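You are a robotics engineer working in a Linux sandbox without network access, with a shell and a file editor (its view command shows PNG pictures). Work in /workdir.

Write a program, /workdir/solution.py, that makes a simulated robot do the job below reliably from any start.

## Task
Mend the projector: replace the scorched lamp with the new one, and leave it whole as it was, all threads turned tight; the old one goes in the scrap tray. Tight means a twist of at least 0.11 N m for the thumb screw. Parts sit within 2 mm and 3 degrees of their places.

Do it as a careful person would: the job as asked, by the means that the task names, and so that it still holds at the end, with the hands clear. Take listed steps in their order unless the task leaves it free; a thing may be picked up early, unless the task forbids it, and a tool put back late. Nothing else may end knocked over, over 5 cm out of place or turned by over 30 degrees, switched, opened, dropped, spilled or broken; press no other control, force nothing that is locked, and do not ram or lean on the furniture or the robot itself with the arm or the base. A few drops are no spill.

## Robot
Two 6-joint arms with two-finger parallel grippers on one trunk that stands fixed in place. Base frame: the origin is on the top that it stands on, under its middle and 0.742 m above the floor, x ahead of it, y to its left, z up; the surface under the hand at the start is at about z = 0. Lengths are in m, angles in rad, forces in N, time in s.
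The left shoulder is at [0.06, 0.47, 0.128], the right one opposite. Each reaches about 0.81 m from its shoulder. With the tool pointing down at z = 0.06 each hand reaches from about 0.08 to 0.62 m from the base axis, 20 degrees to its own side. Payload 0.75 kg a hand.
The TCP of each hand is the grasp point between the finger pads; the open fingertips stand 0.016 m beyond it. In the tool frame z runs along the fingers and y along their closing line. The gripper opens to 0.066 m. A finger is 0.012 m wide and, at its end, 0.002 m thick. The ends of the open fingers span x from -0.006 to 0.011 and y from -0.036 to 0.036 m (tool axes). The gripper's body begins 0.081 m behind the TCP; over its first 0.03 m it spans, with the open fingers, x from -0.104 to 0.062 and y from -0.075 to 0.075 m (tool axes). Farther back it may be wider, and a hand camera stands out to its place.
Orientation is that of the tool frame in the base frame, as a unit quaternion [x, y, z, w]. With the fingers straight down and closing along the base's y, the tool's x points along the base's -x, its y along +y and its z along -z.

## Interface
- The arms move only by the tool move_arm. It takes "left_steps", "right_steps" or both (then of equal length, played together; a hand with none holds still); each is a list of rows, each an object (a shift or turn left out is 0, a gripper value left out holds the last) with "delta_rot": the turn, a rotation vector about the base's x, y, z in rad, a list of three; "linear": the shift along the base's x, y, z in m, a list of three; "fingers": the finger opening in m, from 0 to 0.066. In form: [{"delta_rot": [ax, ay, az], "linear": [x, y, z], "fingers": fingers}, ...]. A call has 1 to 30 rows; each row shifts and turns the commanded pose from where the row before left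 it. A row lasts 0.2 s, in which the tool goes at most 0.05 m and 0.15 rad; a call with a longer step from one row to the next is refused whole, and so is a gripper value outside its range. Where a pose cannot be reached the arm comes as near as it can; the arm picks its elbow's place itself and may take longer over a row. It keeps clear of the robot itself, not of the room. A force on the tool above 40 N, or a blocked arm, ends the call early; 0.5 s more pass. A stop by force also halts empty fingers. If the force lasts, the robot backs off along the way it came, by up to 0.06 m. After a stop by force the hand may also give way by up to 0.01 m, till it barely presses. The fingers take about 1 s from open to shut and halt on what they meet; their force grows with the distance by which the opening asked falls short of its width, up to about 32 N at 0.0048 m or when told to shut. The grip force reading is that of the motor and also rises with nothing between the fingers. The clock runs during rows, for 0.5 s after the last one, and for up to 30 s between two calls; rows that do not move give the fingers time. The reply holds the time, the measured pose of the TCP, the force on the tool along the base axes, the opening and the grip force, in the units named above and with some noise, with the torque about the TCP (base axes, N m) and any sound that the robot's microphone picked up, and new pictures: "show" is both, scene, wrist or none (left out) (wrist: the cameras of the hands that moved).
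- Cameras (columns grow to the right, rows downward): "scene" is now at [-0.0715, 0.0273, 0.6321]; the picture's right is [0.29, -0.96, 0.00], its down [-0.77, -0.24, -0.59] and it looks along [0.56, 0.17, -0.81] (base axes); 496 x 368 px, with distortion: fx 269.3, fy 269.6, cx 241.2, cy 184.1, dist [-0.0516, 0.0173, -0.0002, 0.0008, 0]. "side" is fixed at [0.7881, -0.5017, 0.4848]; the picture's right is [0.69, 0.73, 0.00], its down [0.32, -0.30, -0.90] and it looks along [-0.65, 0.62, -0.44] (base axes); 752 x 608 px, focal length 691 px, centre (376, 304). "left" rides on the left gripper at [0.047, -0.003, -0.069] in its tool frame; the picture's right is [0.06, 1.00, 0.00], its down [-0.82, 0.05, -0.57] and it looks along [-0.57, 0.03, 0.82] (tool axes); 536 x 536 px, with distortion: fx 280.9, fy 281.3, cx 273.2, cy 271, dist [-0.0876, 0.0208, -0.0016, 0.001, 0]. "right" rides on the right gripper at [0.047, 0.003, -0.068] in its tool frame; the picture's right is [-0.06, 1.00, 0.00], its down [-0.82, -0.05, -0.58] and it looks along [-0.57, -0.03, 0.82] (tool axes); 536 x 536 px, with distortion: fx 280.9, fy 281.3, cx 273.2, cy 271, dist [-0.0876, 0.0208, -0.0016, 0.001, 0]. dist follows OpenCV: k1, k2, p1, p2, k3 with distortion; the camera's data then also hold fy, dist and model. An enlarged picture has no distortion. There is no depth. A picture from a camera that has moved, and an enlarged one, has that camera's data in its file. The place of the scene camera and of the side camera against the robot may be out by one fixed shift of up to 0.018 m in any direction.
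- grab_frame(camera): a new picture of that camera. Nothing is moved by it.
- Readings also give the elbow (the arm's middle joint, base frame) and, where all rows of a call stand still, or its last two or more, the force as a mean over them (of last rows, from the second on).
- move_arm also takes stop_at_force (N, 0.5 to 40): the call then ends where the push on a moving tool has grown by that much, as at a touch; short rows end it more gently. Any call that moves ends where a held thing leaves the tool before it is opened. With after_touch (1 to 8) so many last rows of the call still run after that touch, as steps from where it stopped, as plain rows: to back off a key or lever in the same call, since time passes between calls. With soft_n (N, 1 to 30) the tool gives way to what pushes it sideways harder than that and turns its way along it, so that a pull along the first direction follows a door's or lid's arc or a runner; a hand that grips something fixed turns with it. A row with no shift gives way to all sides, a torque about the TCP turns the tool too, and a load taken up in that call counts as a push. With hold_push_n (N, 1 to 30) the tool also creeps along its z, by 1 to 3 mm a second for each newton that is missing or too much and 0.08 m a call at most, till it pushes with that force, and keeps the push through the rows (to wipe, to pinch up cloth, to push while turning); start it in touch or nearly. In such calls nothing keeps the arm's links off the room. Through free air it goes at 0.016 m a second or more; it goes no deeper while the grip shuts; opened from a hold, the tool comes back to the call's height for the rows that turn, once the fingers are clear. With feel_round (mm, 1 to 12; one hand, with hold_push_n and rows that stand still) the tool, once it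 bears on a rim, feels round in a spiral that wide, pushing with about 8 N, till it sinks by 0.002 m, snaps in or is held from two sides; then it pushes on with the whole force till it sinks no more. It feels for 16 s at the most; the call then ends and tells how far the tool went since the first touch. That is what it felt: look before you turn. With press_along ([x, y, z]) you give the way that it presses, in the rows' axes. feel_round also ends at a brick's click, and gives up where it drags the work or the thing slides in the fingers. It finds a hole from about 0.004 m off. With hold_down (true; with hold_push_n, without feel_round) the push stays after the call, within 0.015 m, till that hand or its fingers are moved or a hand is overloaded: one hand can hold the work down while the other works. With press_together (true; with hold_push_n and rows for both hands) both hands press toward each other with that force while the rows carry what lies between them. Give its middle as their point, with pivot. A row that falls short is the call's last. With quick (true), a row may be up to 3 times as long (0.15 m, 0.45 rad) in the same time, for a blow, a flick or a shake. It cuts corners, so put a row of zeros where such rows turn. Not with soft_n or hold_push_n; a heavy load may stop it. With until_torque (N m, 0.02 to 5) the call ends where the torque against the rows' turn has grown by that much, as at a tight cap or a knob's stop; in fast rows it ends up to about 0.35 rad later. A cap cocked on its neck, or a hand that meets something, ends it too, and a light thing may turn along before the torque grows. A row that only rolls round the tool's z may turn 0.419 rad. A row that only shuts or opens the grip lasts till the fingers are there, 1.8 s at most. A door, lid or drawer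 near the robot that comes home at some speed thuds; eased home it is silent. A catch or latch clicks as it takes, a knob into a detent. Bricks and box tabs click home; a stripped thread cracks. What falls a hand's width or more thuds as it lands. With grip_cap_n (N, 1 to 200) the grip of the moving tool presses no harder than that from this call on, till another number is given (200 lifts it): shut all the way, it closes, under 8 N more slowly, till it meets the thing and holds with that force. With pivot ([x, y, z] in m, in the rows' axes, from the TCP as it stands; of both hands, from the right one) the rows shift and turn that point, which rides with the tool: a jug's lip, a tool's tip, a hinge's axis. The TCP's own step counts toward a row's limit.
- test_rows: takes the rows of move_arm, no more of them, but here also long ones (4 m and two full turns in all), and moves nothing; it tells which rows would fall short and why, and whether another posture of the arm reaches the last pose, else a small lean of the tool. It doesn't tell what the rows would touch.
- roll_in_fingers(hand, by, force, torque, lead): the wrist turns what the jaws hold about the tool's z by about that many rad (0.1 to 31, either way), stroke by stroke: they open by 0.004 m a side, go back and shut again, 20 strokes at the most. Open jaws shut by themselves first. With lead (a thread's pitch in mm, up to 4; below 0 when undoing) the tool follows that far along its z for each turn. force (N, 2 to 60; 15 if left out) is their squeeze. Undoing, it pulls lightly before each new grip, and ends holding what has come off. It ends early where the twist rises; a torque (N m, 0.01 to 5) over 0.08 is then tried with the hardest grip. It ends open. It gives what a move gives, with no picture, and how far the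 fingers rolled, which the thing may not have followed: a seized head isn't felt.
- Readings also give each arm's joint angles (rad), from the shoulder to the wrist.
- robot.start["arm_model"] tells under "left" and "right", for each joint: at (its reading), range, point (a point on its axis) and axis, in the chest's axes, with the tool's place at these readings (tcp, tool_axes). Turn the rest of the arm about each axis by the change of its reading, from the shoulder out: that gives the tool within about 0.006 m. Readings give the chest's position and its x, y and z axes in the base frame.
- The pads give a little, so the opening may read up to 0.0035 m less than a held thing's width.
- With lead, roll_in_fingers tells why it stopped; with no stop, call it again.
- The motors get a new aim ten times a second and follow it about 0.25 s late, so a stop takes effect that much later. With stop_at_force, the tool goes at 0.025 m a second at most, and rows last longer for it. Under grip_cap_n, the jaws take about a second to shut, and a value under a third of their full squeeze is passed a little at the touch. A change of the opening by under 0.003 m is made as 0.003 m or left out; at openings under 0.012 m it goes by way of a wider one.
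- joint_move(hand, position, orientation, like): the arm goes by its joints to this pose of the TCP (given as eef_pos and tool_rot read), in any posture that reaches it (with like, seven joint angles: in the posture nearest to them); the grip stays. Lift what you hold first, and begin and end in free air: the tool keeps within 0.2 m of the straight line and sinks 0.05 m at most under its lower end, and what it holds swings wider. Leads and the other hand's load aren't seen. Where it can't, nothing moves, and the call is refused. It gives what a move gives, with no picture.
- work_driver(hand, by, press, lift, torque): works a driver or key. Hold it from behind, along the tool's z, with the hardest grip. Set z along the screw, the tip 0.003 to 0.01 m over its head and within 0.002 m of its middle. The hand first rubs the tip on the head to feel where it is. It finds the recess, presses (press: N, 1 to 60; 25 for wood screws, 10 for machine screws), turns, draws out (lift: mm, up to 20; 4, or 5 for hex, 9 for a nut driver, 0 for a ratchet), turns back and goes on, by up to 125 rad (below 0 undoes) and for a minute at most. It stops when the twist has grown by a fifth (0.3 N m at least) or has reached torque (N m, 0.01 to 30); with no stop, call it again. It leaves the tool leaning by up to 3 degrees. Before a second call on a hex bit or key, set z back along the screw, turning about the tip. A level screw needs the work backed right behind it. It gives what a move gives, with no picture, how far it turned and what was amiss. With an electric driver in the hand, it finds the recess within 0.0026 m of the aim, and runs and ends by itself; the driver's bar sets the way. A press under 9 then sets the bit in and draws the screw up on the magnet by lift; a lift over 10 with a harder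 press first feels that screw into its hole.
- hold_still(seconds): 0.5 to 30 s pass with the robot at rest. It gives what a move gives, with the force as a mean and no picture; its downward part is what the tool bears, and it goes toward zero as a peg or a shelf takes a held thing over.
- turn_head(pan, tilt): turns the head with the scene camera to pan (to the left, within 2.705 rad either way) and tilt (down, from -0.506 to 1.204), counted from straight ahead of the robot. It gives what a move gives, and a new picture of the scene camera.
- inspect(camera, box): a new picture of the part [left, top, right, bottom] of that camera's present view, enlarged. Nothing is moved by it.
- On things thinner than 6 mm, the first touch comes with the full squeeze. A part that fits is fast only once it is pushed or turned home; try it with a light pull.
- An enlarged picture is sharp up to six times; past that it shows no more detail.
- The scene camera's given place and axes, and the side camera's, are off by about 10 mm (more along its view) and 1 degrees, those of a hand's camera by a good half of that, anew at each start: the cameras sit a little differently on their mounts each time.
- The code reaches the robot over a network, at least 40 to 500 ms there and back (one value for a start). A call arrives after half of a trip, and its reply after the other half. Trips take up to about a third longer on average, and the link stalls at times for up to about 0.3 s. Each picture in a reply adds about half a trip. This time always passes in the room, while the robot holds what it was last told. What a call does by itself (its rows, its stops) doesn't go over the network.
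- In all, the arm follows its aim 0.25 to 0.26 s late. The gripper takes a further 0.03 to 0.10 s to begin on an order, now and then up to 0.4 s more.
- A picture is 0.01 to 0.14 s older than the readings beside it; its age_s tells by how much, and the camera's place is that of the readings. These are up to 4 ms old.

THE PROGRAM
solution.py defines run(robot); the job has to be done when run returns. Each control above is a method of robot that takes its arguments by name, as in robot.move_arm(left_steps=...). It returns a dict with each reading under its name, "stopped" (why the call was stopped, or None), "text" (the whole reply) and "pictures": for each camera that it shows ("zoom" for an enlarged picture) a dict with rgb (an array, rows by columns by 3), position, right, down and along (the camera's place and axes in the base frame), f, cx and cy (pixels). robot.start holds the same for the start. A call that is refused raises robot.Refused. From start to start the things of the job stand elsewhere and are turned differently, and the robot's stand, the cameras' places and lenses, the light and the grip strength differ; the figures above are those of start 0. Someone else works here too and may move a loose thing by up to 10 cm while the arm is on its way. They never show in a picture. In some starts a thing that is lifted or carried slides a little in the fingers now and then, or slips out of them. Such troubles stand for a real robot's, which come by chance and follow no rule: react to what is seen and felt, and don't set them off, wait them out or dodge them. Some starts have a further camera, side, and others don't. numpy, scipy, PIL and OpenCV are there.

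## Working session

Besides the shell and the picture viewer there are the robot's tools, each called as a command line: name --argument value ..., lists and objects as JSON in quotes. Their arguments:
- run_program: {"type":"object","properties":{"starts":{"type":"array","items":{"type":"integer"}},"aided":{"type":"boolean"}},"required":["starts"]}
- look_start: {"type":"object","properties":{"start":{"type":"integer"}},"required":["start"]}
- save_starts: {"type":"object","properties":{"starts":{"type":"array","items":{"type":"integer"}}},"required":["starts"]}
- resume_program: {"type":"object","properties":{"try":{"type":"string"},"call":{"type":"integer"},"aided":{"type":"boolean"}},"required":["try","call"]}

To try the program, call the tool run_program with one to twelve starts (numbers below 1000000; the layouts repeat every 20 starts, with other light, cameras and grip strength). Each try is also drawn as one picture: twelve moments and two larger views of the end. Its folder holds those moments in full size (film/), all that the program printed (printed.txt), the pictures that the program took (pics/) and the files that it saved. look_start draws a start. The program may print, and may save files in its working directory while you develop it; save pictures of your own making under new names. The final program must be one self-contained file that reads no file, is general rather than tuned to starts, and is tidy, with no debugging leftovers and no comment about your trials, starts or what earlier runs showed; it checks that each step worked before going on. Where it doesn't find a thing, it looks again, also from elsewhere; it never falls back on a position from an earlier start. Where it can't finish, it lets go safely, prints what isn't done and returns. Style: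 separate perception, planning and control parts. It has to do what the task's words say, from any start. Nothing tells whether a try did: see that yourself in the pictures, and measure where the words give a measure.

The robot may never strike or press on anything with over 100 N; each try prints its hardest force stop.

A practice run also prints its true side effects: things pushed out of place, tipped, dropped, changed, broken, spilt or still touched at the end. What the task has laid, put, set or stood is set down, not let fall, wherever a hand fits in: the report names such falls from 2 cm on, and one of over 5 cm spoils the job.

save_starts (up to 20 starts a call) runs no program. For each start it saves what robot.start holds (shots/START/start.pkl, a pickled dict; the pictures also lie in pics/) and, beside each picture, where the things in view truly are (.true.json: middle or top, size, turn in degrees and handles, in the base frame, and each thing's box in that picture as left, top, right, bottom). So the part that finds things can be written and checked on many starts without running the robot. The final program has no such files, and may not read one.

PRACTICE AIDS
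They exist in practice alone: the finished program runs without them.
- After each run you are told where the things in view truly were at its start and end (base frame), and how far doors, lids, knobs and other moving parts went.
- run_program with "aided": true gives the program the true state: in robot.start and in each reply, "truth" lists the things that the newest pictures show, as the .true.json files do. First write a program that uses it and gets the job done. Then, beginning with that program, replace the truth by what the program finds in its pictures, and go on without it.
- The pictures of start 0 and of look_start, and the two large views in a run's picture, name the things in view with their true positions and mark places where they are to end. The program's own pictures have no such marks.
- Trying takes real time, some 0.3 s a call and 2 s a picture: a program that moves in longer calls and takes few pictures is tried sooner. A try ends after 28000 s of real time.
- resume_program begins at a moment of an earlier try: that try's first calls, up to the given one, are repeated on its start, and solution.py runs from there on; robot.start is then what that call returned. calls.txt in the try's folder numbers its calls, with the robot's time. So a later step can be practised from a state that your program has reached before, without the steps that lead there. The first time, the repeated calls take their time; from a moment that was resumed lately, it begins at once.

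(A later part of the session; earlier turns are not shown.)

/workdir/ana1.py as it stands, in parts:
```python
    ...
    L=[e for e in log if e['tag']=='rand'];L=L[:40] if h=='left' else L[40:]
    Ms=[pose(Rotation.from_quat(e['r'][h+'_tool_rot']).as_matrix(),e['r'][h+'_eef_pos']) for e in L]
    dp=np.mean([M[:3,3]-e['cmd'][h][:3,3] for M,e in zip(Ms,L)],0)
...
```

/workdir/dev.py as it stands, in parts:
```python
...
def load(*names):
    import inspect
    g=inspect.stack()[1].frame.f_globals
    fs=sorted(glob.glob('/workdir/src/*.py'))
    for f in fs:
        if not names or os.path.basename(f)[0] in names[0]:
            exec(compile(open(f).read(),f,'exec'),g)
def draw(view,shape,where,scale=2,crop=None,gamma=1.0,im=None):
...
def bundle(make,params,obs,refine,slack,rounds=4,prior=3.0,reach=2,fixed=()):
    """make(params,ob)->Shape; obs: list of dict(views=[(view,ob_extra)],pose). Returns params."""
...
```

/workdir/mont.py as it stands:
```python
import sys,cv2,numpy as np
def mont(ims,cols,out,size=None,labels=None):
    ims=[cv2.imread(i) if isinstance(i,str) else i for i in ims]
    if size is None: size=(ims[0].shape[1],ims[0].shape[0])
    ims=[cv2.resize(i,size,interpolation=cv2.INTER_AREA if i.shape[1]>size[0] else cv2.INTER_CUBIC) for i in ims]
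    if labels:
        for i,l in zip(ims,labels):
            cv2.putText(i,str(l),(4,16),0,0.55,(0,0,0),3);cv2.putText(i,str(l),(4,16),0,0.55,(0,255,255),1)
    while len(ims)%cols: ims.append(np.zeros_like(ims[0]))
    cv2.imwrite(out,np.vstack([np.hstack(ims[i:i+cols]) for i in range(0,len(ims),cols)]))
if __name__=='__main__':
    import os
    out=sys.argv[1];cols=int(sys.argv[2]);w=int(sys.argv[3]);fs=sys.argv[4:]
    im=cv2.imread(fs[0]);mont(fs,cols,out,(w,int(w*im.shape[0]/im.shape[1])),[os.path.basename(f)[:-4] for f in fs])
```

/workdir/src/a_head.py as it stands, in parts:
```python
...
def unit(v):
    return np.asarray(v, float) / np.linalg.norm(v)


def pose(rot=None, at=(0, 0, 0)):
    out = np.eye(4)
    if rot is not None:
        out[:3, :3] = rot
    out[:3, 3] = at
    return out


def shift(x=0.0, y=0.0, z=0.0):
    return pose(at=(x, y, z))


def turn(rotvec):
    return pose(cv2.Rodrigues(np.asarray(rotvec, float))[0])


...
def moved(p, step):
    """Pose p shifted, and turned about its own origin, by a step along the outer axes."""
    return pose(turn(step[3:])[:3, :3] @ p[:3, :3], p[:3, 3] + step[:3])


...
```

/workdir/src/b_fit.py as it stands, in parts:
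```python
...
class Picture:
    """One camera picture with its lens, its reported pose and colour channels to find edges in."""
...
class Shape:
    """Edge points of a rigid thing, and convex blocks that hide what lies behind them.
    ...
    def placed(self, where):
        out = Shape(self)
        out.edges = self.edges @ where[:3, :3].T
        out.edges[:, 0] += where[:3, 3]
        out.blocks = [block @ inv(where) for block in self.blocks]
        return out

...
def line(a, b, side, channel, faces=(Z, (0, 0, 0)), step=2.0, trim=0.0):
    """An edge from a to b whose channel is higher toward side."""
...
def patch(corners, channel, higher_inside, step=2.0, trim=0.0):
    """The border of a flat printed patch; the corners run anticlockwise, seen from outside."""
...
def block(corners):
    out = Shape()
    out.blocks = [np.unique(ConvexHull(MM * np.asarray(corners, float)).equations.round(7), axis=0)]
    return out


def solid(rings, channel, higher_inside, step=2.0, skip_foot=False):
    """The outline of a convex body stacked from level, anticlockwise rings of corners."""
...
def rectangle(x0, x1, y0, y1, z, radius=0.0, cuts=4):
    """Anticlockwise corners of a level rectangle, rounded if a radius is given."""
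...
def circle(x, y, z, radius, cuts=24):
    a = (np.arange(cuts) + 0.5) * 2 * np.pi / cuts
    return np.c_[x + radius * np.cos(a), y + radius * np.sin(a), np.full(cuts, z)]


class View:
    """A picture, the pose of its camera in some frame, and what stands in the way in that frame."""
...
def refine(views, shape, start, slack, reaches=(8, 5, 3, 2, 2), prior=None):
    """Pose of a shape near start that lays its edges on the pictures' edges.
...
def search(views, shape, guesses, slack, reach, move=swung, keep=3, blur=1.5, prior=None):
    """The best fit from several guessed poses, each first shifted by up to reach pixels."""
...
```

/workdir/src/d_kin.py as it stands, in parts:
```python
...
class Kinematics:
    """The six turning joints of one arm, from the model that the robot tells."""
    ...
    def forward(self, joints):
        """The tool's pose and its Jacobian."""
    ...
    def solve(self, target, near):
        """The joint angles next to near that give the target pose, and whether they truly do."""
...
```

View /workdir/v/a.png

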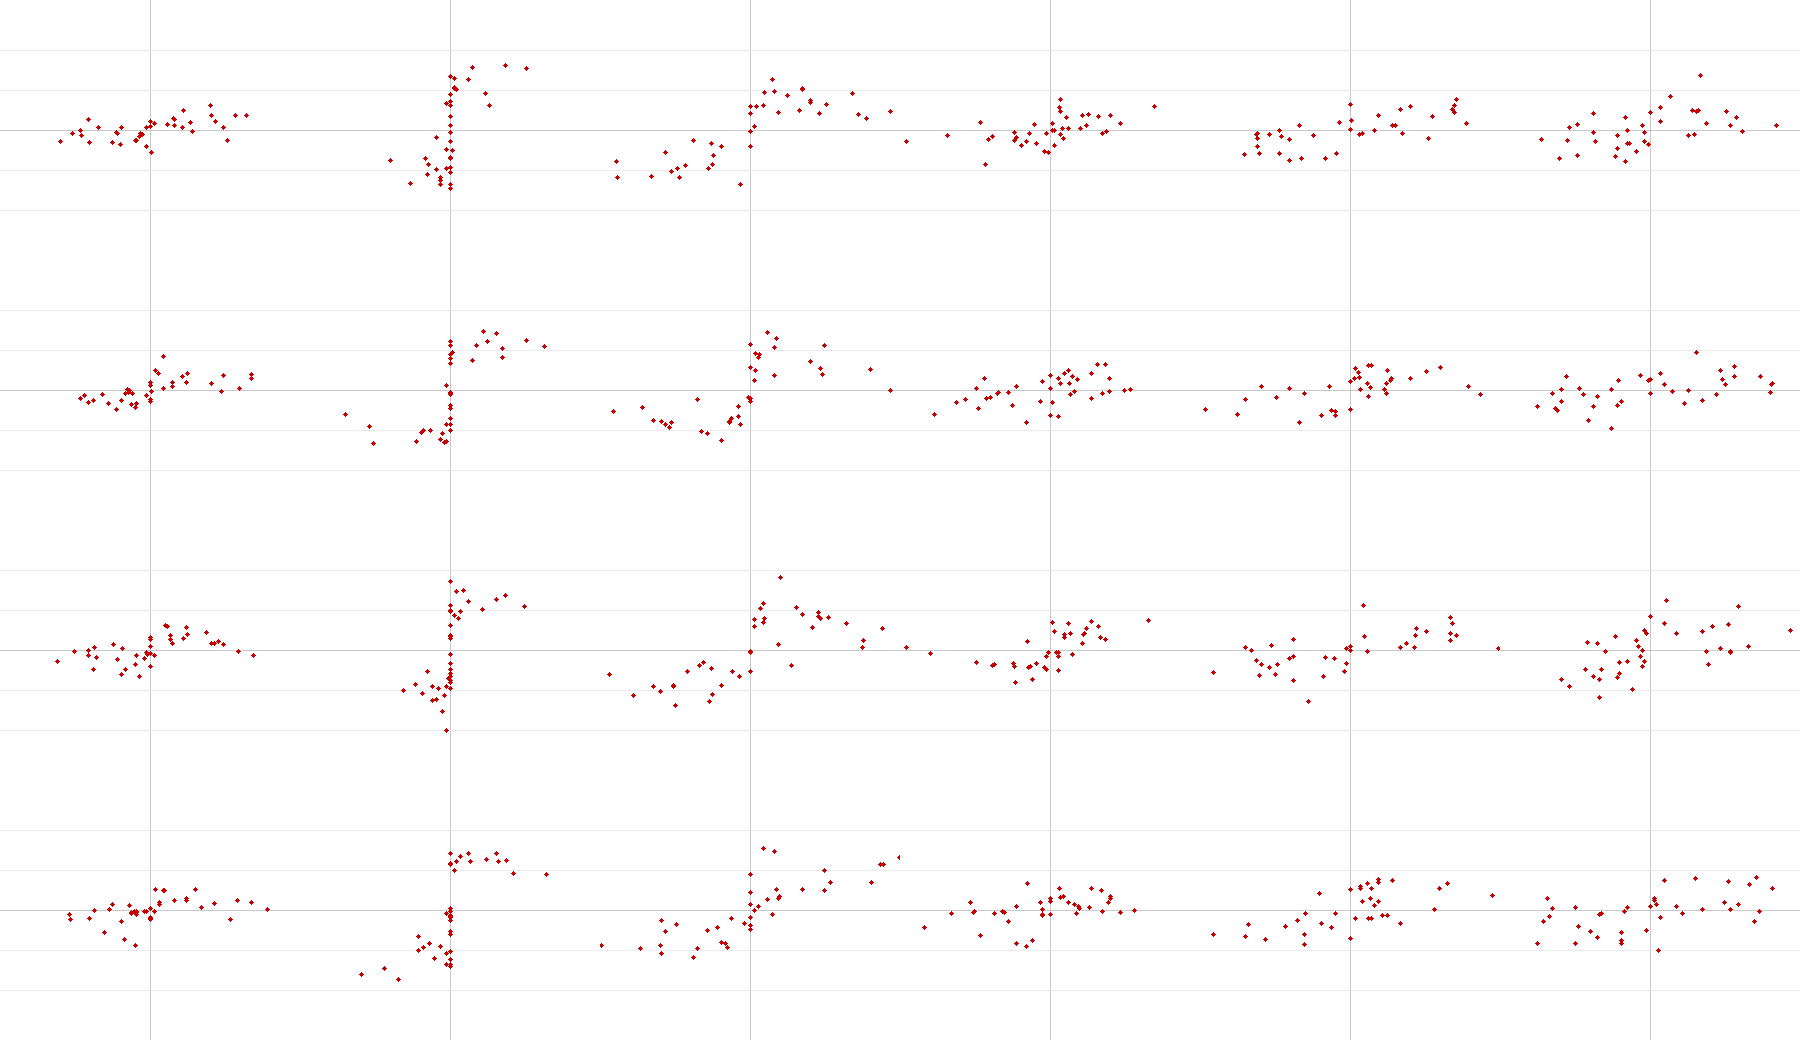

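```bash
cd /workdir
cat > mdl.py <<'E'
from dev import *
load('abd')
def finger_edges(w,x0=2.5):
    parts=[]
    for s in(-1,1):
        P=lambda x,y,z:(x+x0,s*(w*500+y),z)
        A=P(4.25,.1,16);B=P(-4.25,-.04,15.8);C=P(-27.82,6.54,-48);A2=P(5.94,2.7,14);O=P(12.7,17.56,-20)
        f=(unit([1,0,-1]),np.zeros(3))
        parts+=[line(A,B,Z,STARK,f,0.5,1.0),line(B,C,-X-s*Y,STARK,f,1.5,1.5),line(A2,O,s*Y+Z+X,STARK,f,1.0)]
    return Shape(*parts)
def finger_blocks(w):
    parts=[block(np.r_[rectangle(-104,25,-80,80,-75),rectangle(-104,25,-80,80,-100)])]
    for s in(-1,1):
        for pts in ([(-3,-1,17),(9.5,-1,17),(9.5,3.5,17),(-3,3.5,17),(-32,6,-60),(24,5,-60),(24,37,-60),(-32,37,-60)],
                    [(20,4,-38),(20,42,-38),(27,4,-50),(27,42,-50),(27,4,-75),(27,42,-75),(-30,6,-75),(-30,42,-75)]):
            parts.append(block([(x,s*(w*500+y),z) for x,y,z in pts]))
    return Shape(*parts)
def nominal(h):
    s=1 if h=='left' else -1
    return pose(Rotation.from_matrix(np.c_[[s*0.06,0.9982,0],[-0.8176,s*0.0492,-0.5736],[-0.5726,s*0.0344,0.8192]]).as_matrix(),[0.047,-s*0.003,-0.0687])
def mount(pics,h,w):
    vs=[View(p,nominal(h)) for p in pics];al=vs[0].camera[:3,2]
    f=search(vs,finger_edges(w),[pose(at=al*d) for d in np.arange(-.021,.0211,.003)],[.008,.005,.008,.007,.007,.007],30,move=lambda v,g,s:pose(at=g[:3,3]+v.camera[:3,:2]@(s/v.picture.focal*.09)),prior=np.eye(4))
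    return inv(f.pose)@nominal(h),f
def body(q):
    c=q['c']
    return Shape(patch(rectangle(q['lx0'],q['lx1'],q['ly0'],q['ly1'],0),BLUE,False,2,1),
        patch(rectangle(q['px0'],q['px1'],q['py0'],q['py1'],0),BLUE,False,2,1),
        *[patch(circle(q['ux'],q['uy']+k*q['ud'],q['uz'],q['ur'],12),BLUE,True,4) for k in(-1,0,1)],
        solid([rectangle(q['bx0'],q['bx1'],q['by0'],q['by1'],q['bz'],q['br']),rectangle(q['bx0']+c,q['bx1']-c,q['by0']+c,q['by1']-c,0,q['br']-c)],BLUE,True,4))
def cover(q):
    return Shape(solid([rectangle(-q['cw'],q['cw'],-q['cl'],q['cl'],z,q['cr']) for z in(0.1,q['ct'])],BLUE,False,2),
        *[patch(rectangle(s*(q['s0']+k*q['sd'])-q['sw'],s*(q['s0']+k*q['sd'])+q['sw'],-q['sl'],q['sl'],q['sz']),LIGHT,False,4) for s in(-1,1) for k in range(3)],
        block(np.r_[rectangle(-6.5,6.5,-18.5,18.5,4),rectangle(-6.5,6.5,-18.5,18.5,21.5)]))
def screw(q,y):
    return solid([circle(0,y,q['h0'],q['hr']),circle(0,y,q['h1'],q['hr'])],LIGHT,False,2)
def whole(q,_=None): return Shape(body(q),cover(q),screw(q,56),screw(q,-56))
def tool(r,h): return pose(Rotation.from_quat(r[h+'_tool_rot']).as_matrix(),r[h+'_eef_pos'])
E
cat > fitproj.py <<'E'
from mdl import *
q=dict(lx0=51,lx1=85,ly0=-55,ly1=55,px0=61,px1=117,py0=76,py1=177,ux=89,uy=126,ud=31,uz=2,ur=9,bx0=-68,bx1=139,by0=-93,by1=197,bz=-4,br=16,c=4,
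 cw=42,cl=69,cr=6,ct=3,s0=18,sd=6,sw=1.2,sl=35,sz=4,h0=6,h1=22,hr=10.5)
obs=[];S=whole(q)
for run in('004_start3','004_start17'):
  log=pickle.load(open(f'runs/{run}/log.pkl','rb'))
  st=log[0]['r'];P=shift(.221,-.002,.106)
  for h in('left','right'):
    L=[e for e in log[1:] if h in e['r'].get('pictures',{})]
    mt,f=mount([Picture(e['r']['pictures'][h]) for e in L[:1]+L[6:7]],h,.066)
    for k,e in enumerate(L):
        p=Picture(e['r']['pictures'][h]);T=tool(e['r'],h)
        v=View(p,T@mt,finger_blocks(.066).placed(T))
        f=search([v],S,[P@turn(Z*a) for a in np.radians([-4,0,4])],[.03]*3+[.1]*3,40);p._cache={}
        obs.append(dict(pose=f.pose,views=[(v,0)],T=T,tag=(run,h,k),share=f.share,r=e['r'],mt=mt))
print(np.round([o['share'] for o in obs],2))
good=[o for o in obs if o['share']>.35]
for r in(6,4,3,2): q=bundle(whole,q,good,refine,[.03]*3+[.1]*3,reach=r,rounds=3)
S=whole(q)
for o in obs:
    f=refine([o['views'][0][0]],S,o['pose'],[.03]*3+[.1]*3);o['pose']=f.pose
    true=P@inv(f.pose)@o['T'];g=gap(o['T'],true)
    if o['tag'][2]<16 and o['tag'][0]=='004_start3' or o['tag'][2] in(2,6,8,14):print(o['tag'],round(f.share,2),(g[:3]*1e3).round(1),np.degrees(g[3:]).round(1),(f.spread*1e3).round(2))
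pickle.dump((q,[(o['tag'],o['T'],o['pose'],o['mt'],{k:v for k,v in o['r'].items() if k!='pictures'}) for o in obs]),open('proj.pkl','wb'))
mont([draw(o['views'][0][0],S,o['pose'],2) for o in [obs[i] for i in(0,2,6,8,14,30)]],3,'v/a.png',(640,640))
E
time python3 fitproj.py
```

```text
[0.66 0.68 0.65 0.68 0.64 0.71 0.72 0.59 0.6  0.6  0.72 0.71 0.69 0.65 0.68 0.68 0.73 0.72 0.7  0.66 0.69 0.7  0.68 0.75 0.73 0.75 0.84 0.78 0.65 0.71 0.63 0.74 0.64
 0.7  0.66 0.75 0.77 0.74 0.74 0.74 0.75 0.67 0.63 0.66 0.65 0.67 0.69 0.63 0.66 0.67 0.65 0.73 0.74 0.59 0.54 0.58 0.75 0.72 0.74 0.62 0.72 0.71 0.76 0.72 0.7  0.68
 0.69 0.68 0.67 0.75 0.73 0.75 0.83 0.77 0.64 0.67 0.56 0.75 0.55 0.68 0.61 0.66 0.72 0.68 0.67 0.69 0.73 0.65 0.63 0.65 0.62 0.63]
rms 0.413 lx0=53.18(0.01) lx1=86.73(0.02) ly0=-54.86(0.01) ly1=54.80(0.01) px0=60.12(0.01) px1=119.65(0.03) py0=74.09(1.50) py1=173.30(0.04) ux=88.12(0.03) uy=122.61(0.02) ud=30.86(0.02) uz=1.24(0.02) ur=8.79(0.01) bx0=-67.90(0.01) bx1=138.40(0.03) by0=-93.19(0.01) by1=196.23(0.05) bz=-2.81(0.02) br=14.62(0.07) c=3.93(0.03) cw=42.05(0.01) cl=69.08(0.01) cr=6.18(0.02) ct=2.68(0.01) s0=17.98(0.00) sd=5.99(0.00) sw=1.19(0.00) sl=35.00(0.01) sz=3.83(0.01) h0=7.82(0.02) h1=18.76(0.02) hr=11.12(0.00)
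rms 0.317 lx0=53.16(0.01) lx1=86.87(0.02) ly0=-54.88(0.01) ly1=54.82(0.01) px0=60.12(0.01) px1=119.72(0.03) py0=74.05(0.01) py1=173.31(0.04) ux=88.13(0.03) uy=122.57(0.03) ud=30.79(0.02) uz=1.27(0.02) ur=8.82(0.01) bx0=-67.77(0.01) bx1=138.26(0.04) by0=-93.08(0.01) by1=195.98(0.05) bz=-2.64(0.02) br=13.82(0.08) c=3.68(0.03) cw=42.04(0.01) cl=69.08(0.01) cr=6.16(0.03) ct=2.69(0.01) s0=17.98(0.00) sd=6.00(0.00) sw=1.19(0.00) sl=34.99(0.01) sz=3.79(0.01) h0=7.93(0.02) h1=18.66(0.02) hr=11.14(0.01)
rms 0.271 lx0=53.15(0.01) lx1=86.90(0.02) ly0=-54.88(0.01) ly1=54.83(0.01) px0=60.12(0.01) px1=119.77(0.03) py0=74.06(0.01) py1=173.41(0.04) ux=88.13(0.03) uy=122.56(0.03) ud=30.74(0.03) uz=1.30(0.02) ur=8.83(0.01) bx0=-67.72(0.01) bx1=138.33(0.04) by0=-93.02(0.01) by1=196.04(0.05) bz=-2.72(0.02) br=13.33(0.09) c=3.62(0.03) cw=42.03(0.01) cl=69.08(0.01) cr=6.15(0.03) ct=2.71(0.01) s0=17.99(0.00) sd=6.00(0.00) sw=1.19(0.00) sl=34.99(0.01) sz=3.78(0.01) h0=7.92(0.02) h1=18.62(0.02) hr=11.15(0.01)
rms 0.217 lx0=53.14(0.01) lx1=86.89(0.02) ly0=-54.87(0.01) ly1=54.85(0.01) px0=60.13(0.01) px1=119.78(0.03) py0=74.07(0.02) py1=173.47(0.05) ux=88.11(0.03) uy=122.56(0.03) ud=30.71(0.03) uz=1.33(0.02) ur=8.83(0.01) bx0=-67.71(0.01) bx1=138.61(0.04) by0=-93.01(0.02) by1=196.37(0.06) bz=-3.11(0.03) br=12.95(0.10) c=3.81(0.03) cw=42.02(0.01) cl=69.09(0.01) cr=6.13(0.03) ct=2.74(0.01) s0=17.99(0.01) sd=6.00(0.00) sw=1.19(0.00) sl=35.00(0.01) sz=3.80(0.01) h0=7.92(0.02) h1=18.58(0.02) hr=11.16(0.01)
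('004_start3', 'left', 0) 0.96 [ 0.4  2.5 -3.4] [ 0.4  0.6 -0.1] [0.04 0.06 0.11 0.98 1.25 0.58]
('004_start3', 'left', 1) 0.96 [ 0.6  2.6 -3.3] [ 0.5  0.8 -0. ] [0.03 0.06 0.1  0.85 1.03 0.51]
('004_start3', 'left', 2) 0.96 [ 0.7  2.9 -3.2] [ 0.4  0.7 -0. ] [0.03 0.05 0.1  1.   0.97 0.52]
('004_start3', 'left', 3) 0.98 [ 0.7  2.9 -3.4] [ 0.4  0.5 -0.2] [0.04 0.05 0.08 0.7  0.98 0.5 ]
('004_start3', 'left', 4) 0.93 [ 0.9  2.9 -3.1] [ 0.5  0.7 -0.1] [0.03 0.05 0.1  1.14 0.99 0.54]
('004_start3', 'left', 5) 0.96 [ 0.7  3.2 -3.4] [ 0.4  0.8 -0.1] [0.04 0.06 0.08 0.78 1.04 0.68]
('004_start3', 'left', 6) 0.93 [ 1.   2.9 -3.5] [ 0.6  0.8 -0.2] [0.03 0.05 0.07 0.85 1.31 0.59]
('004_start3', 'left', 7) 0.88 [ 1.3  2.9 -3.5] [ 0.7  1.  -0.1] [0.04 0.05 0.06 1.45 1.49 0.65]
('004_start3', 'left', 8) 0.9 [ 1.   3.  -3.5] [ 0.9  0.6 -0.1] [0.03 0.05 0.09 1.55 2.66 0.46]
('004_start3', 'left', 9) 0.88 [ 1.3  3.1 -3.3] [ 0.9  0.9 -0.1] [0.04 0.05 0.06 1.5  1.52 0.65]
('004_start3', 'left', 10) 0.91 [ 0.9  3.1 -3.5] [ 0.5  0.8 -0.1] [0.03 0.05 0.07 0.86 1.33 0.6 ]
('004_start3', 'left', 11) 0.96 [ 0.8  3.  -3.7] [ 0.5  0.7 -0.2] [0.04 0.06 0.08 0.79 1.02 0.69]
('004_start3', 'left', 12) 0.94 [ 0.5  3.3 -3.8] [ 0.4  0.8 -0.2] [0.03 0.06 0.09 0.95 1.33 0.59]
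('004_start3', 'left', 13) 0.94 [ 0.7  3.1 -3. ] [ 0.4  0.7 -0.2] [0.03 0.07 0.09 0.87 1.36 0.46]
('004_start3', 'left', 14) 0.91 [ 1.1  3.8 -3.2] [ 0.3  0.6 -0.3] [0.03 0.06 0.08 1.15 1.18 0.52]
('004_start3', 'left', 15) 0.92 [ 1.1  3.7 -3.2] [ 0.2  0.6 -0.3] [0.03 0.06 0.08 1.13 1.17 0.52]
('004_start3', 'right', 0) 0.95 [-1.8 -2.9 -1.8] [0.9 2.6 3.2] [0.05 0.07 0.15 2.74 1.91 0.95]
('004_start3', 'right', 1) 0.96 [-1.5 -2.8 -1.6] [0.8 2.8 2.8] [0.04 0.06 0.11 2.16 1.46 0.83]
('004_start3', 'right', 2) 0.96 [-1.4 -3.1 -1.3] [0.8 2.8 2.5] [0.03 0.05 0.1  1.98 1.21 0.76]
('004_start3', 'right', 3) 0.98 [-1.5 -2.6 -1.7] [0.5 2.6 2.5] [0.03 0.06 0.09 1.82 1.54 0.82]
('004_start3', 'right', 4) 0.95 [-1.4 -3.1 -1.8] [0.8 2.9 2.5] [0.04 0.05 0.12 2.25 1.19 0.77]
('004_start3', 'right', 5) 0.97 [-1.3 -3.3 -2.2] [0.8 2.7 2.5] [0.04 0.06 0.09 0.71 1.12 0.57]
('004_start3', 'right', 6) 0.9 [-1.4 -3.  -2.1] [0.9 2.7 2.6] [0.03 0.07 0.09 0.7  1.15 0.59]
('004_start3', 'right', 7) 0.81 [-1.1 -3.2 -1.9] [0.8 2.9 2.5] [0.04 0.06 0.08 1.63 1.53 0.84]
('004_start3', 'right', 8) 0.92 [-1.2 -2.9 -1.6] [0.6 2.8 2.5] [0.04 0.05 0.1  1.82 2.69 0.8 ]
('004_start3', 'right', 9) 0.81 [-1.2 -3.2 -2.1] [0.9 3.  2.5] [0.04 0.06 0.08 1.63 1.51 0.84]
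('004_start3', 'right', 10) 0.9 [-1.3 -3.2 -1.9] [1.  2.8 2.4] [0.03 0.07 0.09 0.68 1.14 0.58]
('004_start3', 'right', 11) 0.97 [-1.5 -3.1 -2.1] [1.  2.7 2.5] [0.04 0.05 0.09 0.68 1.07 0.55]
('004_start3', 'right', 12) 0.93 [-1.8 -3.  -2. ] [0.9 2.8 2.9] [0.03 0.07 0.12 0.78 1.28 0.61]
('004_start3', 'right', 13) 0.97 [-0.8 -3.7 -2.3] [0.7 4.  3. ] [0.04 0.06 0.13 0.87 1.29 0.55]
('004_start3', 'right', 14) 0.91 [ 0.7 -4.  -1.9] [0.5 4.  3.3] [0.03 0.05 0.09 0.71 1.08 0.49]
('004_start3', 'right', 15) 0.91 [ 0.9 -4.  -1.8] [0.6 4.  3.4] [0.03 0.05 0.09 0.7  1.06 0.49]
('004_start17', 'left', 2) 0.95 [-3.8  2.3 -1.8] [-1.4  4.   0.6] [0.03 0.05 0.08 1.05 1.06 0.5 ]
('004_start17', 'left', 6) 0.93 [-3.5  2.5 -2.2] [-1.6  4.   0.5] [0.03 0.06 0.08 0.89 1.52 0.67]
('004_start17', 'left', 8) 0.89 [-3.6  2.2 -2.1] [-1.1  3.8  0.5] [0.03 0.05 0.09 1.26 2.77 0.65]
('004_start17', 'left', 14) 0.91 [-0.7  5.  -3.3] [-1.5  4.4 -1.1] [0.03 0.06 0.08 1.31 1.55 0.53]
('004_start17', 'right', 2) 0.93 [-1.   0.1 -1.1] [0.6 0.5 1.2] [0.03 0.05 0.09 1.78 0.94 0.71]
('004_start17', 'right', 6) 0.89 [-1.  -0.2 -1.7] [0.7 0.6 1.2] [0.03 0.06 0.07 0.61 1.02 0.54]
('004_start17', 'right', 8) 0.91 [-0.5  0.2 -1.4] [0.1 0.6 1.2] [0.03 0.05 0.08 1.63 2.1  0.72]
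('004_start17', 'right', 14) 0.88 [-0.8 -0.6 -1.5] [0.5 1.2 1.4] [0.03 0.05 0.08 0.61 0.97 0.47]
real	0m33.356s
user	0m31.218s
sys	0m2.137s
```

View /workdir/v/a.png

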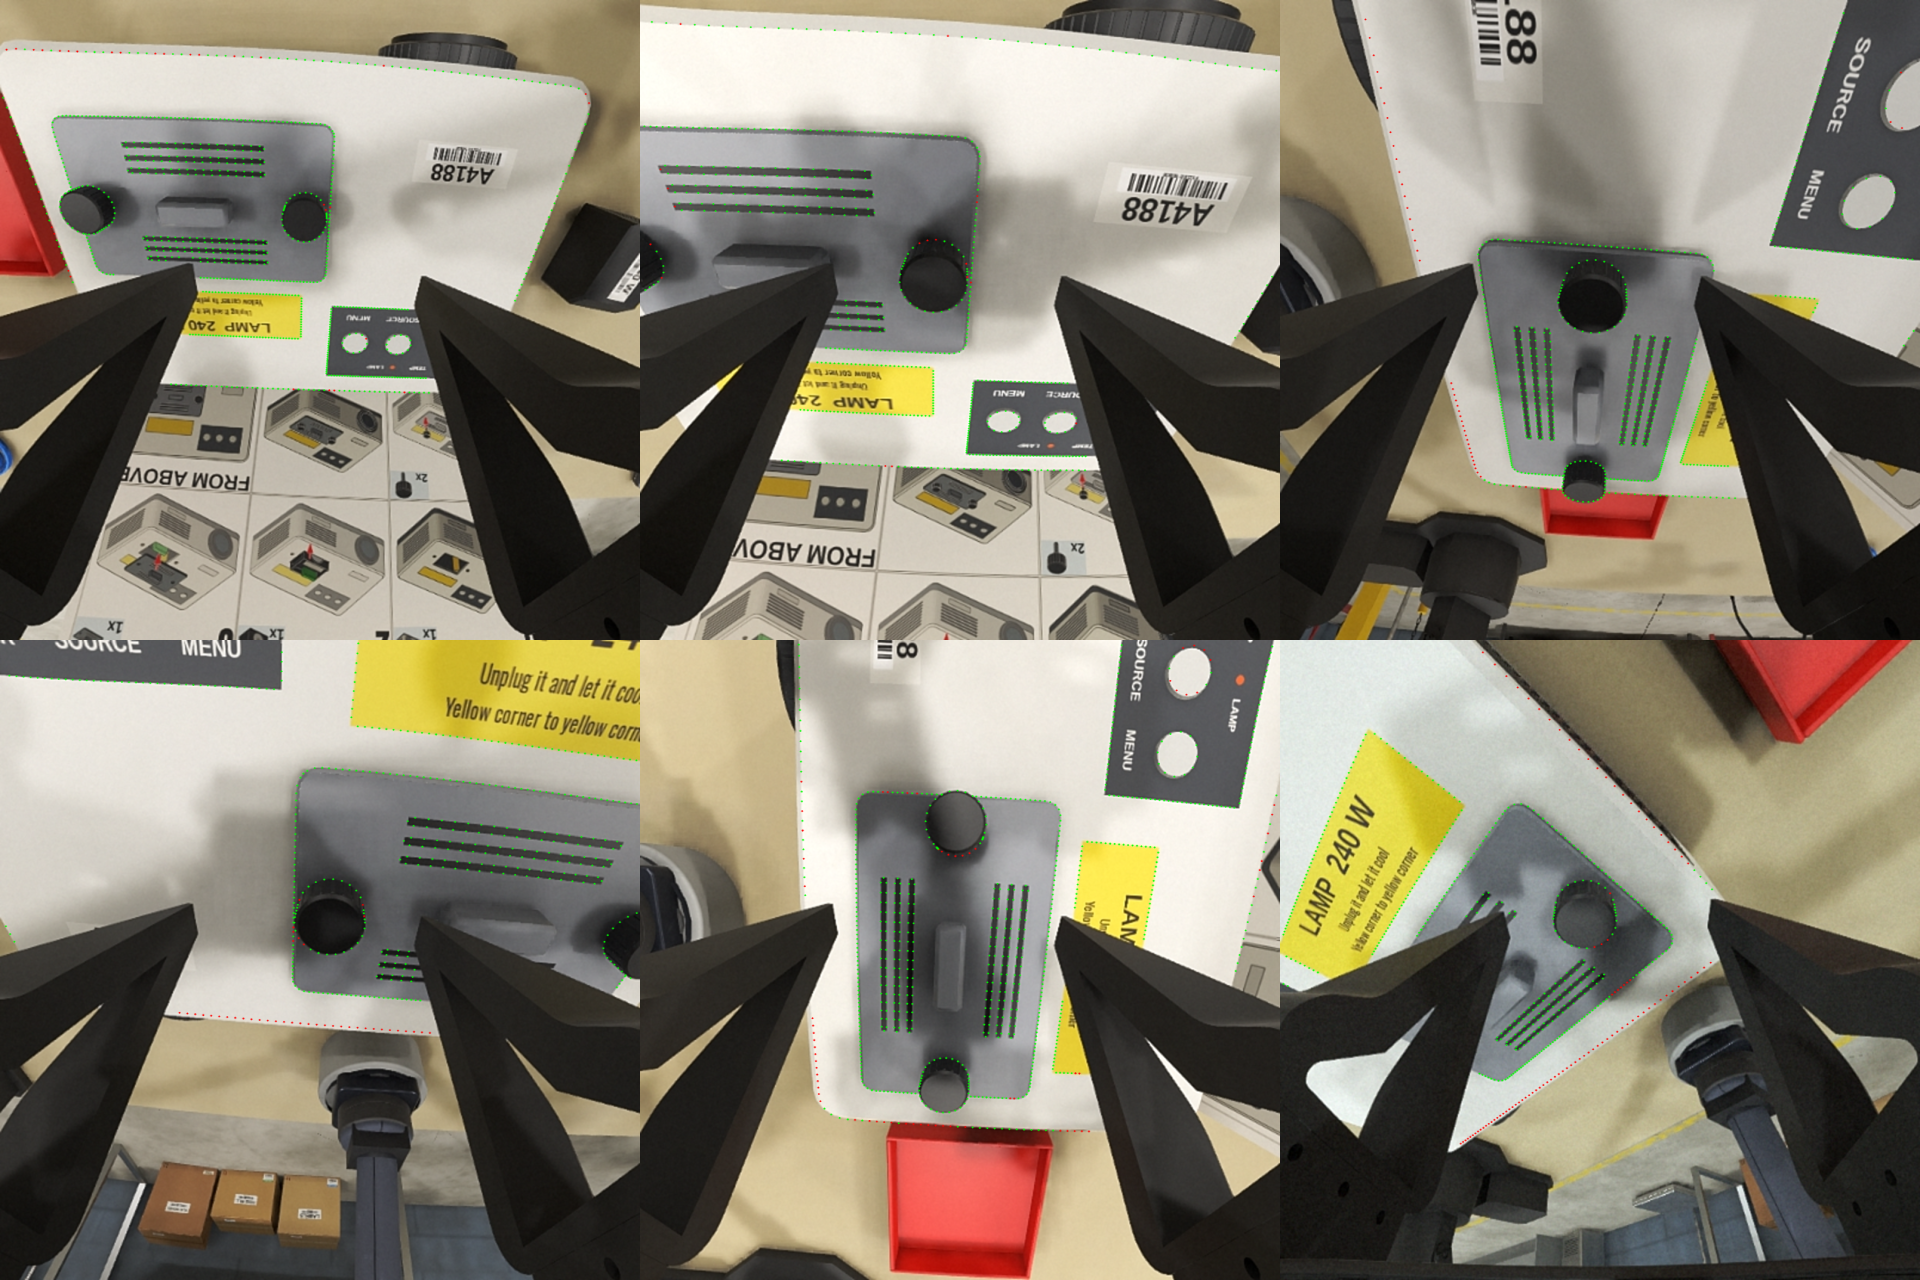

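```bash
cd /workdir; cat > src/c_shapes.py <<'E'


# ----------------------------------------------------------------------------------------------
# Perception: the shapes of the fingers and of the job's things
# ----------------------------------------------------------------------------------------------

TOP = 0.107            # height of the projector's top; its frame lies there, in the middle of the lamp bay
SCREW_Y = 0.056        # the screws sit this far to either side of the bay's middle
FINGERTIP = 0.016      # the fingertips stand this far beyond the TCP


def finger_edges(opening):
    """The straight edges of both fingers that the hand's camera sees, in the tool frame."""
    parts, faces = [], (unit([1, 0, -1]), np.zeros(3))
    for s in (-1, 1):
        near, far, root, ridge, shoulder = [
            (x, s * (opening / 2 / MM + y), z) for x, y, z in
            [(6.75, 0.1, 16), (-1.75, 0, 15.8), (-25.3, 6.54, -48), (8.44, 2.7, 14), (15.2, 17.56, -20)]]
        parts += [line(near, far, Z, STARK, faces, 0.5, 1.0), line(far, root, -X - s * Y, STARK, faces, 1.5, 1.5),
                  line(ridge, shoulder, X + s * Y + Z, STARK, faces, 1.0)]
    return Shape(*parts)


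def gripper_blocks(opening):
    """What the gripper hides from its own camera, in the tool frame."""
    blade = [(-3, -1, 17), (9.5, -1, 17), (9.5, 3.5, 17), (-3, 3.5, 17),
             (-32, 6, -60), (24, 5, -60), (24, 37, -60), (-32, 37, -60)]
    knuckle = [(x, y, z) for x, z in [(20, -38), (27, -50), (27, -75), (-30, -75)] for y in (4, 42)]
    return Shape(block(np.r_[rectangle(-104, 25, -80, 80, -75), rectangle(-104, 25, -80, 80, -100)]),
                 *[block([(x, s * (opening / 2 / MM + y), z) for x, y, z in corners])
                   for s in (-1, 1) for corners in (blade, knuckle)])


def projector_shape():
    return Shape(
        patch(rectangle(53.1, 86.9, -54.9, 54.9, 0), BLUE, False, trim=1),
        patch(rectangle(60.1, 119.8, 74.1, 173.6, 0), BLUE, False, trim=1),
        *[patch(circle(88.1, 122.6 + k * 30.7, 1.3, 8.8, 12), BLUE, True, 4) for k in (-1, 0, 1)],
        solid([rectangle(-70, 140, -93, 197, -3.5, 15), rectangle(-66.5, 136.5, -89.5, 193.5, 0, 11.5)], BLUE, True, 5))


def cover_shape():
    """The lamp cover; its frame lies in the middle of the plate's underside."""
    return Shape(
        solid([rectangle(-42, 42, -69.05, 69.05, z, 6.1) for z in (0.1, 2.74)], BLUE, False),
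        *[patch(rectangle(x - 1.2, x + 1.2, -35, 35, 3.8), LIGHT, False, 4) for x in (-30, -24, -18, 18, 24, 30)],
        block(np.r_[rectangle(-6.5, 6.5, -18.5, 18.5, 4), rectangle(-6.5, 6.5, -18.5, 18.5, 20.5)]))


def screw_shape():
    """A thumb screw's head; its frame lies at the top of the head."""
    return solid([circle(0, 0, -13.1, 11.15), circle(0, 0, -2.4, 11.15)], LIGHT, False)


PROJECTOR, COVER, SCREW = projector_shape(), cover_shape(), screw_shape()
SCREW_HOME = 0.021     # height of a tight screw's top over the projector's top
E
cat > src/f_arm.py <<'E'


# ----------------------------------------------------------------------------------------------
# Control: one arm
# ----------------------------------------------------------------------------------------------

class Trouble(Exception):
    """A step did not work."""


class Arm:
    """One arm with its hand and camera. Poses given and returned are true ones, as far as known."""

    STICKING = np.array([2.5, 11, 7, 3, 4, 4]) * 1e-3    # how far each joint trails its command

    def __init__(self, robot, name):
        self.robot, self.name = robot, name
        self.side = 1 if name == "left" else -1
        self.kinematics = Kinematics(robot.start["arm_model"][name], np.array(robot.start["chest position"]))
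        self.bias = np.zeros(6)       # true pose less read pose
        self.trail = np.zeros(6)      # commanded joint angles less read ones
        self.take(robot.start)
        self.mount = inv(self.read) @ Picture(robot.start["pictures"][name]).reported

    def take(self, reply):
        """Keep the readings of a reply."""
        name = self.name
        self.reply = reply
        self.read = pose(Rotation.from_quat(reply[name + "_tool_rot"]).as_matrix(), reply[name + "_eef_pos"])
        self.joints = np.array(reply[name + "_joint angles"])[self.kinematics.used]
        self.opening = reply[name + "_grip_width"]
        self.force = np.array(reply[name + "_wrist_force"])

    @property
    def pose(self):
        return moved(self.read, self.bias)

    def believe(self, true_pose):
        self.bias = gap(self.read, true_pose)

    def view(self):
        """A new picture of the hand's camera."""
        reply = self.robot.grab_frame(camera=self.name)
        return self.view_of(Picture(reply["pictures"][self.name]))

    def view_of(self, picture):
        return View(picture, self.pose @ self.mount, gripper_blocks(self.opening).placed(self.pose))

    def call(self, rows, **options):
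        reply = self.robot.move_arm(**{self.name + "_steps": rows}, **options)
        self.take(reply)
        return reply

    def grip(self, opening, **options):
        self.call([{"fingers": float(opening)}], **options)
        return self.opening

    def move(self, target, step=0.03, swing=0.12, **options):
        """Go straight to a pose, by at most step and swing a row. Tells whether nothing stopped it."""
        goal = moved(target, -self.bias)
        way = gap(self.read, goal)
        count = int(max(np.linalg.norm(way[:3]) / step, np.linalg.norm(way[3:]) / swing)) + 1
        path = [self.joints]
        for k in range(1, count + 1):
            joints, reached = self.kinematics.solve(moved(self.read, way * k / count), path[-1])
            if not reached:
                raise Trouble(f"the {self.name} arm cannot reach {np.round(target[:3, 3], 3)}")
            path.append(joints)
        last = path[-1] - path[max(0, count - 3)]
        trail = np.where(np.abs(last) > 0.0012, np.sign(last) * self.STICKING, self.trail)
        start = moved(self.read, self.kinematics.forward(self.joints)[1] @ self.trail)
        way = gap(start, moved(goal, self.kinematics.forward(path[-1])[1] @ trail)) / count
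        rows = [{"linear": way[:3].tolist(), "delta_rot": way[3:].tolist()}] * count
        before, free = self.joints, True
        for k in range(0, count, 29):
            reply = self.call(rows[k:k + 29] + [{}] * (k + 29 >= count), **options)
            if reply["stopped"] or any("out of reach" in key for key in reply):
                free = False
                break
        went = self.joints - before
        left_over = path[-1] + trail - self.joints if free else np.zeros(6)
        followed = (np.abs(went) > 0.0015) & (np.sign(went) == np.sign(trail)) & free
        self.trail = np.where(followed, trail, np.clip(left_over, -self.STICKING, self.STICKING))
        return free

    def settle(self, target, within=(0.6 * MM, 1.5 * MM, 0.012), tries=8):
        """Go to a pose till the miss sideways, in height and in turn is within bounds."""
        for _ in range(tries):
            miss = gap(self.pose, target)
            if np.all(np.array([np.hypot(*miss[:2]), abs(miss[2]), np.linalg.norm(miss[3:])]) < within):
                return True
            self.move(target, step=0.015)
        return False
E
cat > exp.py <<'E'
from dev import *
load('abcdf')
import mdl
def down(yaw,lean=0): return turn(Z*np.radians(yaw))@turn(Y*(np.pi+np.radians(lean)))
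def short(r): 
    skip=('eef_pos','tool_rot','joint angles','elbow','chest','head','joints allow','truth','text','pictures','arm_model')
    return {k:v for k,v in r.items() if not any(s in k for s in skip)}
def f6(g): return (g[:3]*1e3).round(1),np.degrees(g[3:]).round(1)
def save(**k): pickle.dump(k,open('state.pkl','wb'))
class Log:
    def __init__(s,robot,n=0): s._r=robot;s.n=n;s.start=robot.start;s.Refused=robot.Refused
    def __getattr__(s,k):
        f=getattr(s._r,k)
        def g(**a):
            r=f(**a);s.n+=1;s.last=r
            if k not in('move_arm','grab_frame','inspect') or r.get('stopped'): print('   ',s.n,k,{x:y for x,y in a.items() if 'steps' not in x},{x:y for x,y in short(r).items() if not x.startswith(('left_','right_'))})
            return r
        return g
def truth(robot,names=('cover','screw','lamp')):
    r=robot.grab_frame(camera='scene')
    for t in r['truth']:
        if any(n in t['name'] for n in names): print('      T',t['name'],t.get('centre'),t['yaw'],t.get('tilt'),t.get('foot_top_z'),t['size'])
    return r['truth']
CLOSED=Shape(PROJECTOR,COVER,*[SCREW.placed(shift(0,s*SCREW_Y,SCREW_HOME)) for s in(-1,1)])
def locate(arm,P,S,reach=15):
    v=arm.view();f=search([v],S,[P@turn(Z*a) for a in np.radians([-4,0,4] if reach>20 else [0])],[.03]*3+[.1]*3,reach)
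    old=arm.bias;arm.believe(P@inv(f.pose)@arm.pose)
    print('  locate',arm.name,round(f.share,2),int(f.count),*f6(arm.bias-old),'in P',*f6(gap(P@down(0),arm.pose)))
    return arm.view_of(v.picture)
E
cat > solution.py <<'E'
import sys
sys.path.insert(0,'/workdir')
from exp import *
def run(robot):
    robot=Log(robot)
    L,R=Arm(robot,'left'),Arm(robot,'right')
    for a in(L,R): a.mount,f=mdl.mount([Picture(robot.start['pictures'][a.name])],a.name,.066)
    c=[t for t in robot.start['truth'] if t['name']=='lamp cover'][0]['centre'];P=shift(c[0],c[1],TOP)
    L.move(shift(.3,.36,.25)@down(0))
    a=R;S=P@shift(0,-SCREW_Y,0)
    a.move(S@shift(z=.08)@down(60));a.grip(.036);locate(a,P,CLOSED,40)
    for z in(.05,.04):
        n=robot.n;print(a.settle(S@shift(z=z)@down(60)),robot.n-n,*f6(gap(a.pose,S@shift(z=z)@down(60))));locate(a,P,CLOSED)
    n=robot.n;print(a.settle(S@shift(z=.024)@down(60)),robot.n-n);locate(a,P,CLOSED)
    a.grip(0,grip_cap_n=15);locate(a,P,CLOSED);print(a.opening,a.joints)
    for k in range(5):
        r=robot.roll_in_fingers(hand='right',by=-6.28,force=25,lead=-1.0);a.take(r);print(a.opening,a.joints,a.force)
        locate(a,P,Shape(PROJECTOR,COVER));truth(robot,['screw'])
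        if a.opening<.023: break
    a.move(a.pose@shift(z=-.006));locate(a,P,Shape(PROJECTOR,COVER));truth(robot,['screw'])
    robot.grab_frame(camera='side')
E
```

```text
(no output)
```

run_program --starts '[3]' --aided true

```text
start 3: the program ran to its end; ended at 331 s after 35 calls; force stops 0; side effects: none; picture: runs/005_start3/film.png
truly, at the start (base frame, m): lamp cover middle [0.221, -0.002, 0.115], turned -90.0 degrees; new lamp middle [0.271, 0.329, 0.03], turned 171.0 degrees; thumb screw middle [0.221, 0.054, 0.113], turned -90.0 degrees; thumb screw middle [0.221, -0.058, 0.113], turned -90.0 degrees; scrap tray top [0.24, -0.26, 0.004], turned -90.0 degrees; white projector middle [0.251, 0.05, 0.054], turned -90.0 degrees; scrap tray middle [0.24, -0.26, 0.014], turned -90.0 degrees; leaflet middle [0.513, 0.073, 0.133], turned -93.0 degrees
truly, at the end (base frame, m): lamp cover middle [0.221, -0.002, 0.115], turned -90.0 degrees; new lamp middle [0.271, 0.329, 0.03], turned 171.0 degrees; thumb screw middle [0.221, 0.054, 0.113], turned -90.0 degrees; thumb screw middle [0.221, -0.058, 0.116], turned -114.0 degrees; scrap tray top [0.24, -0.26, 0.004], turned -90.0 degrees; white projector middle [0.251, 0.05, 0.054], turned -90.0 degrees; scrap tray middle [0.24, -0.26, 0.014], turned -90.0 degrees; leaflet middle [0.513, 0.073, 0.133], turned -93.0 degrees
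 0.8] [-0.4  0.2  0.1] in P [ -0.3 -56.1  26.9] [   0.    -1.9 -174.4]
      T thumb screw [0.221, 0.054, 0.113] -90.0 0 [0.097, 0.128] [0.021, 0.021, 0.031]
      T thumb screw [0.221, -0.058, 0.113] -92.0 0 [0.098, 0.129] [0.021, 0.021, 0.031]
    20 roll_in_fingers {'hand': 'right', 'by': -6.28, 'force': 25, 'lead': -1.0} {'stopped': None, 't': 133.3, 'fingers rolled': -6.283, 'strokes': 3}
0.0526 [ 1.223  0.33   1.435 -0.054  1.388 -2.78 ] [-1.8 -2.9 -1.1]
  locate right 0.97 378 [-0.   0.2 -0.1] [0.1 0.1 0. ] in P [ -0.  -55.8  27.3] [  -0.8   -1.6 -127.6]
      T thumb screw [0.221, 0.054, 0.113] -90.0 0 [0.097, 0.128] [0.021, 0.021, 0.031]
      T thumb screw [0.221, -0.058, 0.114] -90.0 0 [0.099, 0.13] [0.021, 0.021, 0.031]
    23 roll_in_fingers {'hand': 'right', 'by': -6.28, 'force': 25, 'lead': -1.0} {'stopped': None, 't': 199.0, 'fingers rolled': -6.283, 'strokes': 4}
0.0658 [ 1.222  0.333  1.422 -0.054  1.395  0.377] [-0.9 -1.6 -1.2]
  locate right 0.96 669 [-0.4 -0.4 -0.8] [ 0.4 -0.3 -0. ] in P [  0.8 -54.7  28.7] [-0.9  0.1 51.3]
      T thumb screw [0.221, 0.054, 0.113] -90.0 0 [0.097, 0.128] [0.021, 0.021, 0.031]
      T thumb screw [0.221, -0.058, 0.115] -96.0 0 [0.099, 0.13] [0.021, 0.021, 0.031]
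    26 roll_in_fingers {'hand': 'right', 'by': -6.28, 'force': 25, 'lead': -1.0} {'stopped': None, 't': 256.0, 'fingers rolled': -6.283, 'strokes': 4}
0.066 [ 1.22   0.33   1.426 -0.052  1.388  0.393] [-0.4 -2.4 -2.2]
  locate right 0.98 682 [ 0.1 -0.  -0. ] [-0. -0.  0.] in P [  1.4 -54.1  29.1] [-0.6 -0.2 50.3]
      T thumb screw [0.221, 0.054, 0.113] -90.0 0 [0.097, 0.128] [0.021, 0.021, 0.031]
      T thumb screw [0.221, -0.058, 0.116] -99.0 0 [0.1, 0.131] [0.021, 0.021, 0.031]
    29 roll_in_fingers {'hand': 'right', 'by': -6.28, 'force': 25, 'lead': -1.0} {'stopped': None, 't': 328.6, 'fingers rolled': -6.109, 'strokes': 4}
0.0658 [ 1.225  0.332  1.442 -0.059  1.382 -2.552] [-0.1 -1.8 -0.5]
  locate right 0.97 383 [0.5 0.4 0.9] [-0.5  0.3  0. ] in P [ -0.6 -56.1  24.6] [  -0.4   -2.2 -140.4]
      T thumb screw [0.221, 0.054, 0.113] -90.0 0 [0.097, 0.128] [0.021, 0.021, 0.031]
      T thumb screw [0.221, -0.058, 0.116] -114.0 0 [0.101, 0.132] [0.021, 0.021, 0.031]
  locate right 0.98 417 [-0.3  0.1 -0.2] [0.  0.  0.1] in P [  0.3 -54.1  34.5] [  -0.1   -1.8 -140.5]
      T thumb screw [0.221, 0.054, 0.113] -90.0 0 [0.097, 0.128] [0.021, 0.021, 0.031]
      T thumb screw [0.221, -0.058, 0.116] -114.0 0 [0.101, 0.132] [0.021, 0.021, 0.031]
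```

```bash
cd /workdir; head -16 runs/005_start3/printed.txt; python3 mont.py v/a.png 4 400 $(ls runs/005_start3/pics/*right*.png | tail -8)
```

```text
  locate right 0.92 625 [-1.7 -2.9 -1.6] [1.1 2.5 2.8] in P [ -0.7 -60.1  73.5] [ 2.4  2.7 62.8]
True 5 [ 0.5  0.  -1.3] [0.2 0.2 0.4]
  locate right 0.95 626 [ 0.1 -0.3 -0.6] [-0.4  0.  -0.2] in P [ -0.4 -56.3  50.8] [-0.6  0.1 59.5]
True 1 [ 0.2 -0.5 -1.1] [-0.2 -0.1 -0.5]
  locate right 0.93 601 [ 0.1 -0.3  0.1] [-0.1 -0.  -0.2] in P [ -0.1 -55.8  41.1] [ 0.2 -0.  60.3]
True 1
  locate right 0.92 582 [ 0.4 -0.  -0.1] [-0.  -0.1 -0.1] in P [  0.4 -55.7  24.9] [ 0.2 -0.2 59.7]
  locate right 0.92 475 [-0.2  0.1  0.1] [-0.1  0.  -0.1] in P [  0.1 -55.8  23.5] [-0.2 -0.1 59.7]
0.0205 [ 1.22   0.323  1.454 -0.047  1.361  0.227]
    17 roll_in_fingers {'hand': 'right', 'by': -6.28, 'force': 25, 'lead': -1.0} {'stopped': None, 't': 91.8, 'fingers rolled': -6.283, 'strokes': 7}
0.0651 [ 1.223  0.328  1.438 -0.054  1.384 -1.963] [-1.1 -4.4  1.8]
  locate right 0.97 358 [ 0.2 -0.   0.8] [-0.4  0.2  0.1] in P [ -0.3 -56.1  26.9] [   0.    -1.9 -174.4]
      T thumb screw [0.221, 0.054, 0.113] -90.0 0 [0.097, 0.128] [0.021, 0.021, 0.031]
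      T thumb screw [0.221, -0.058, 0.113] -92.0 0 [0.098, 0.129] [0.021, 0.021, 0.031]
    20 roll_in_fingers {'hand': 'right', 'by': -6.28, 'force': 25, 'lead': -1.0} {'stopped': None, 't': 133.3, 'fingers rolled': -6.283, 'strokes': 3}
0.0526 [ 1.223  0.33   1.435 -0.054  1.388 -2.78 ] [-1.8 -2.9 -1.1]
```

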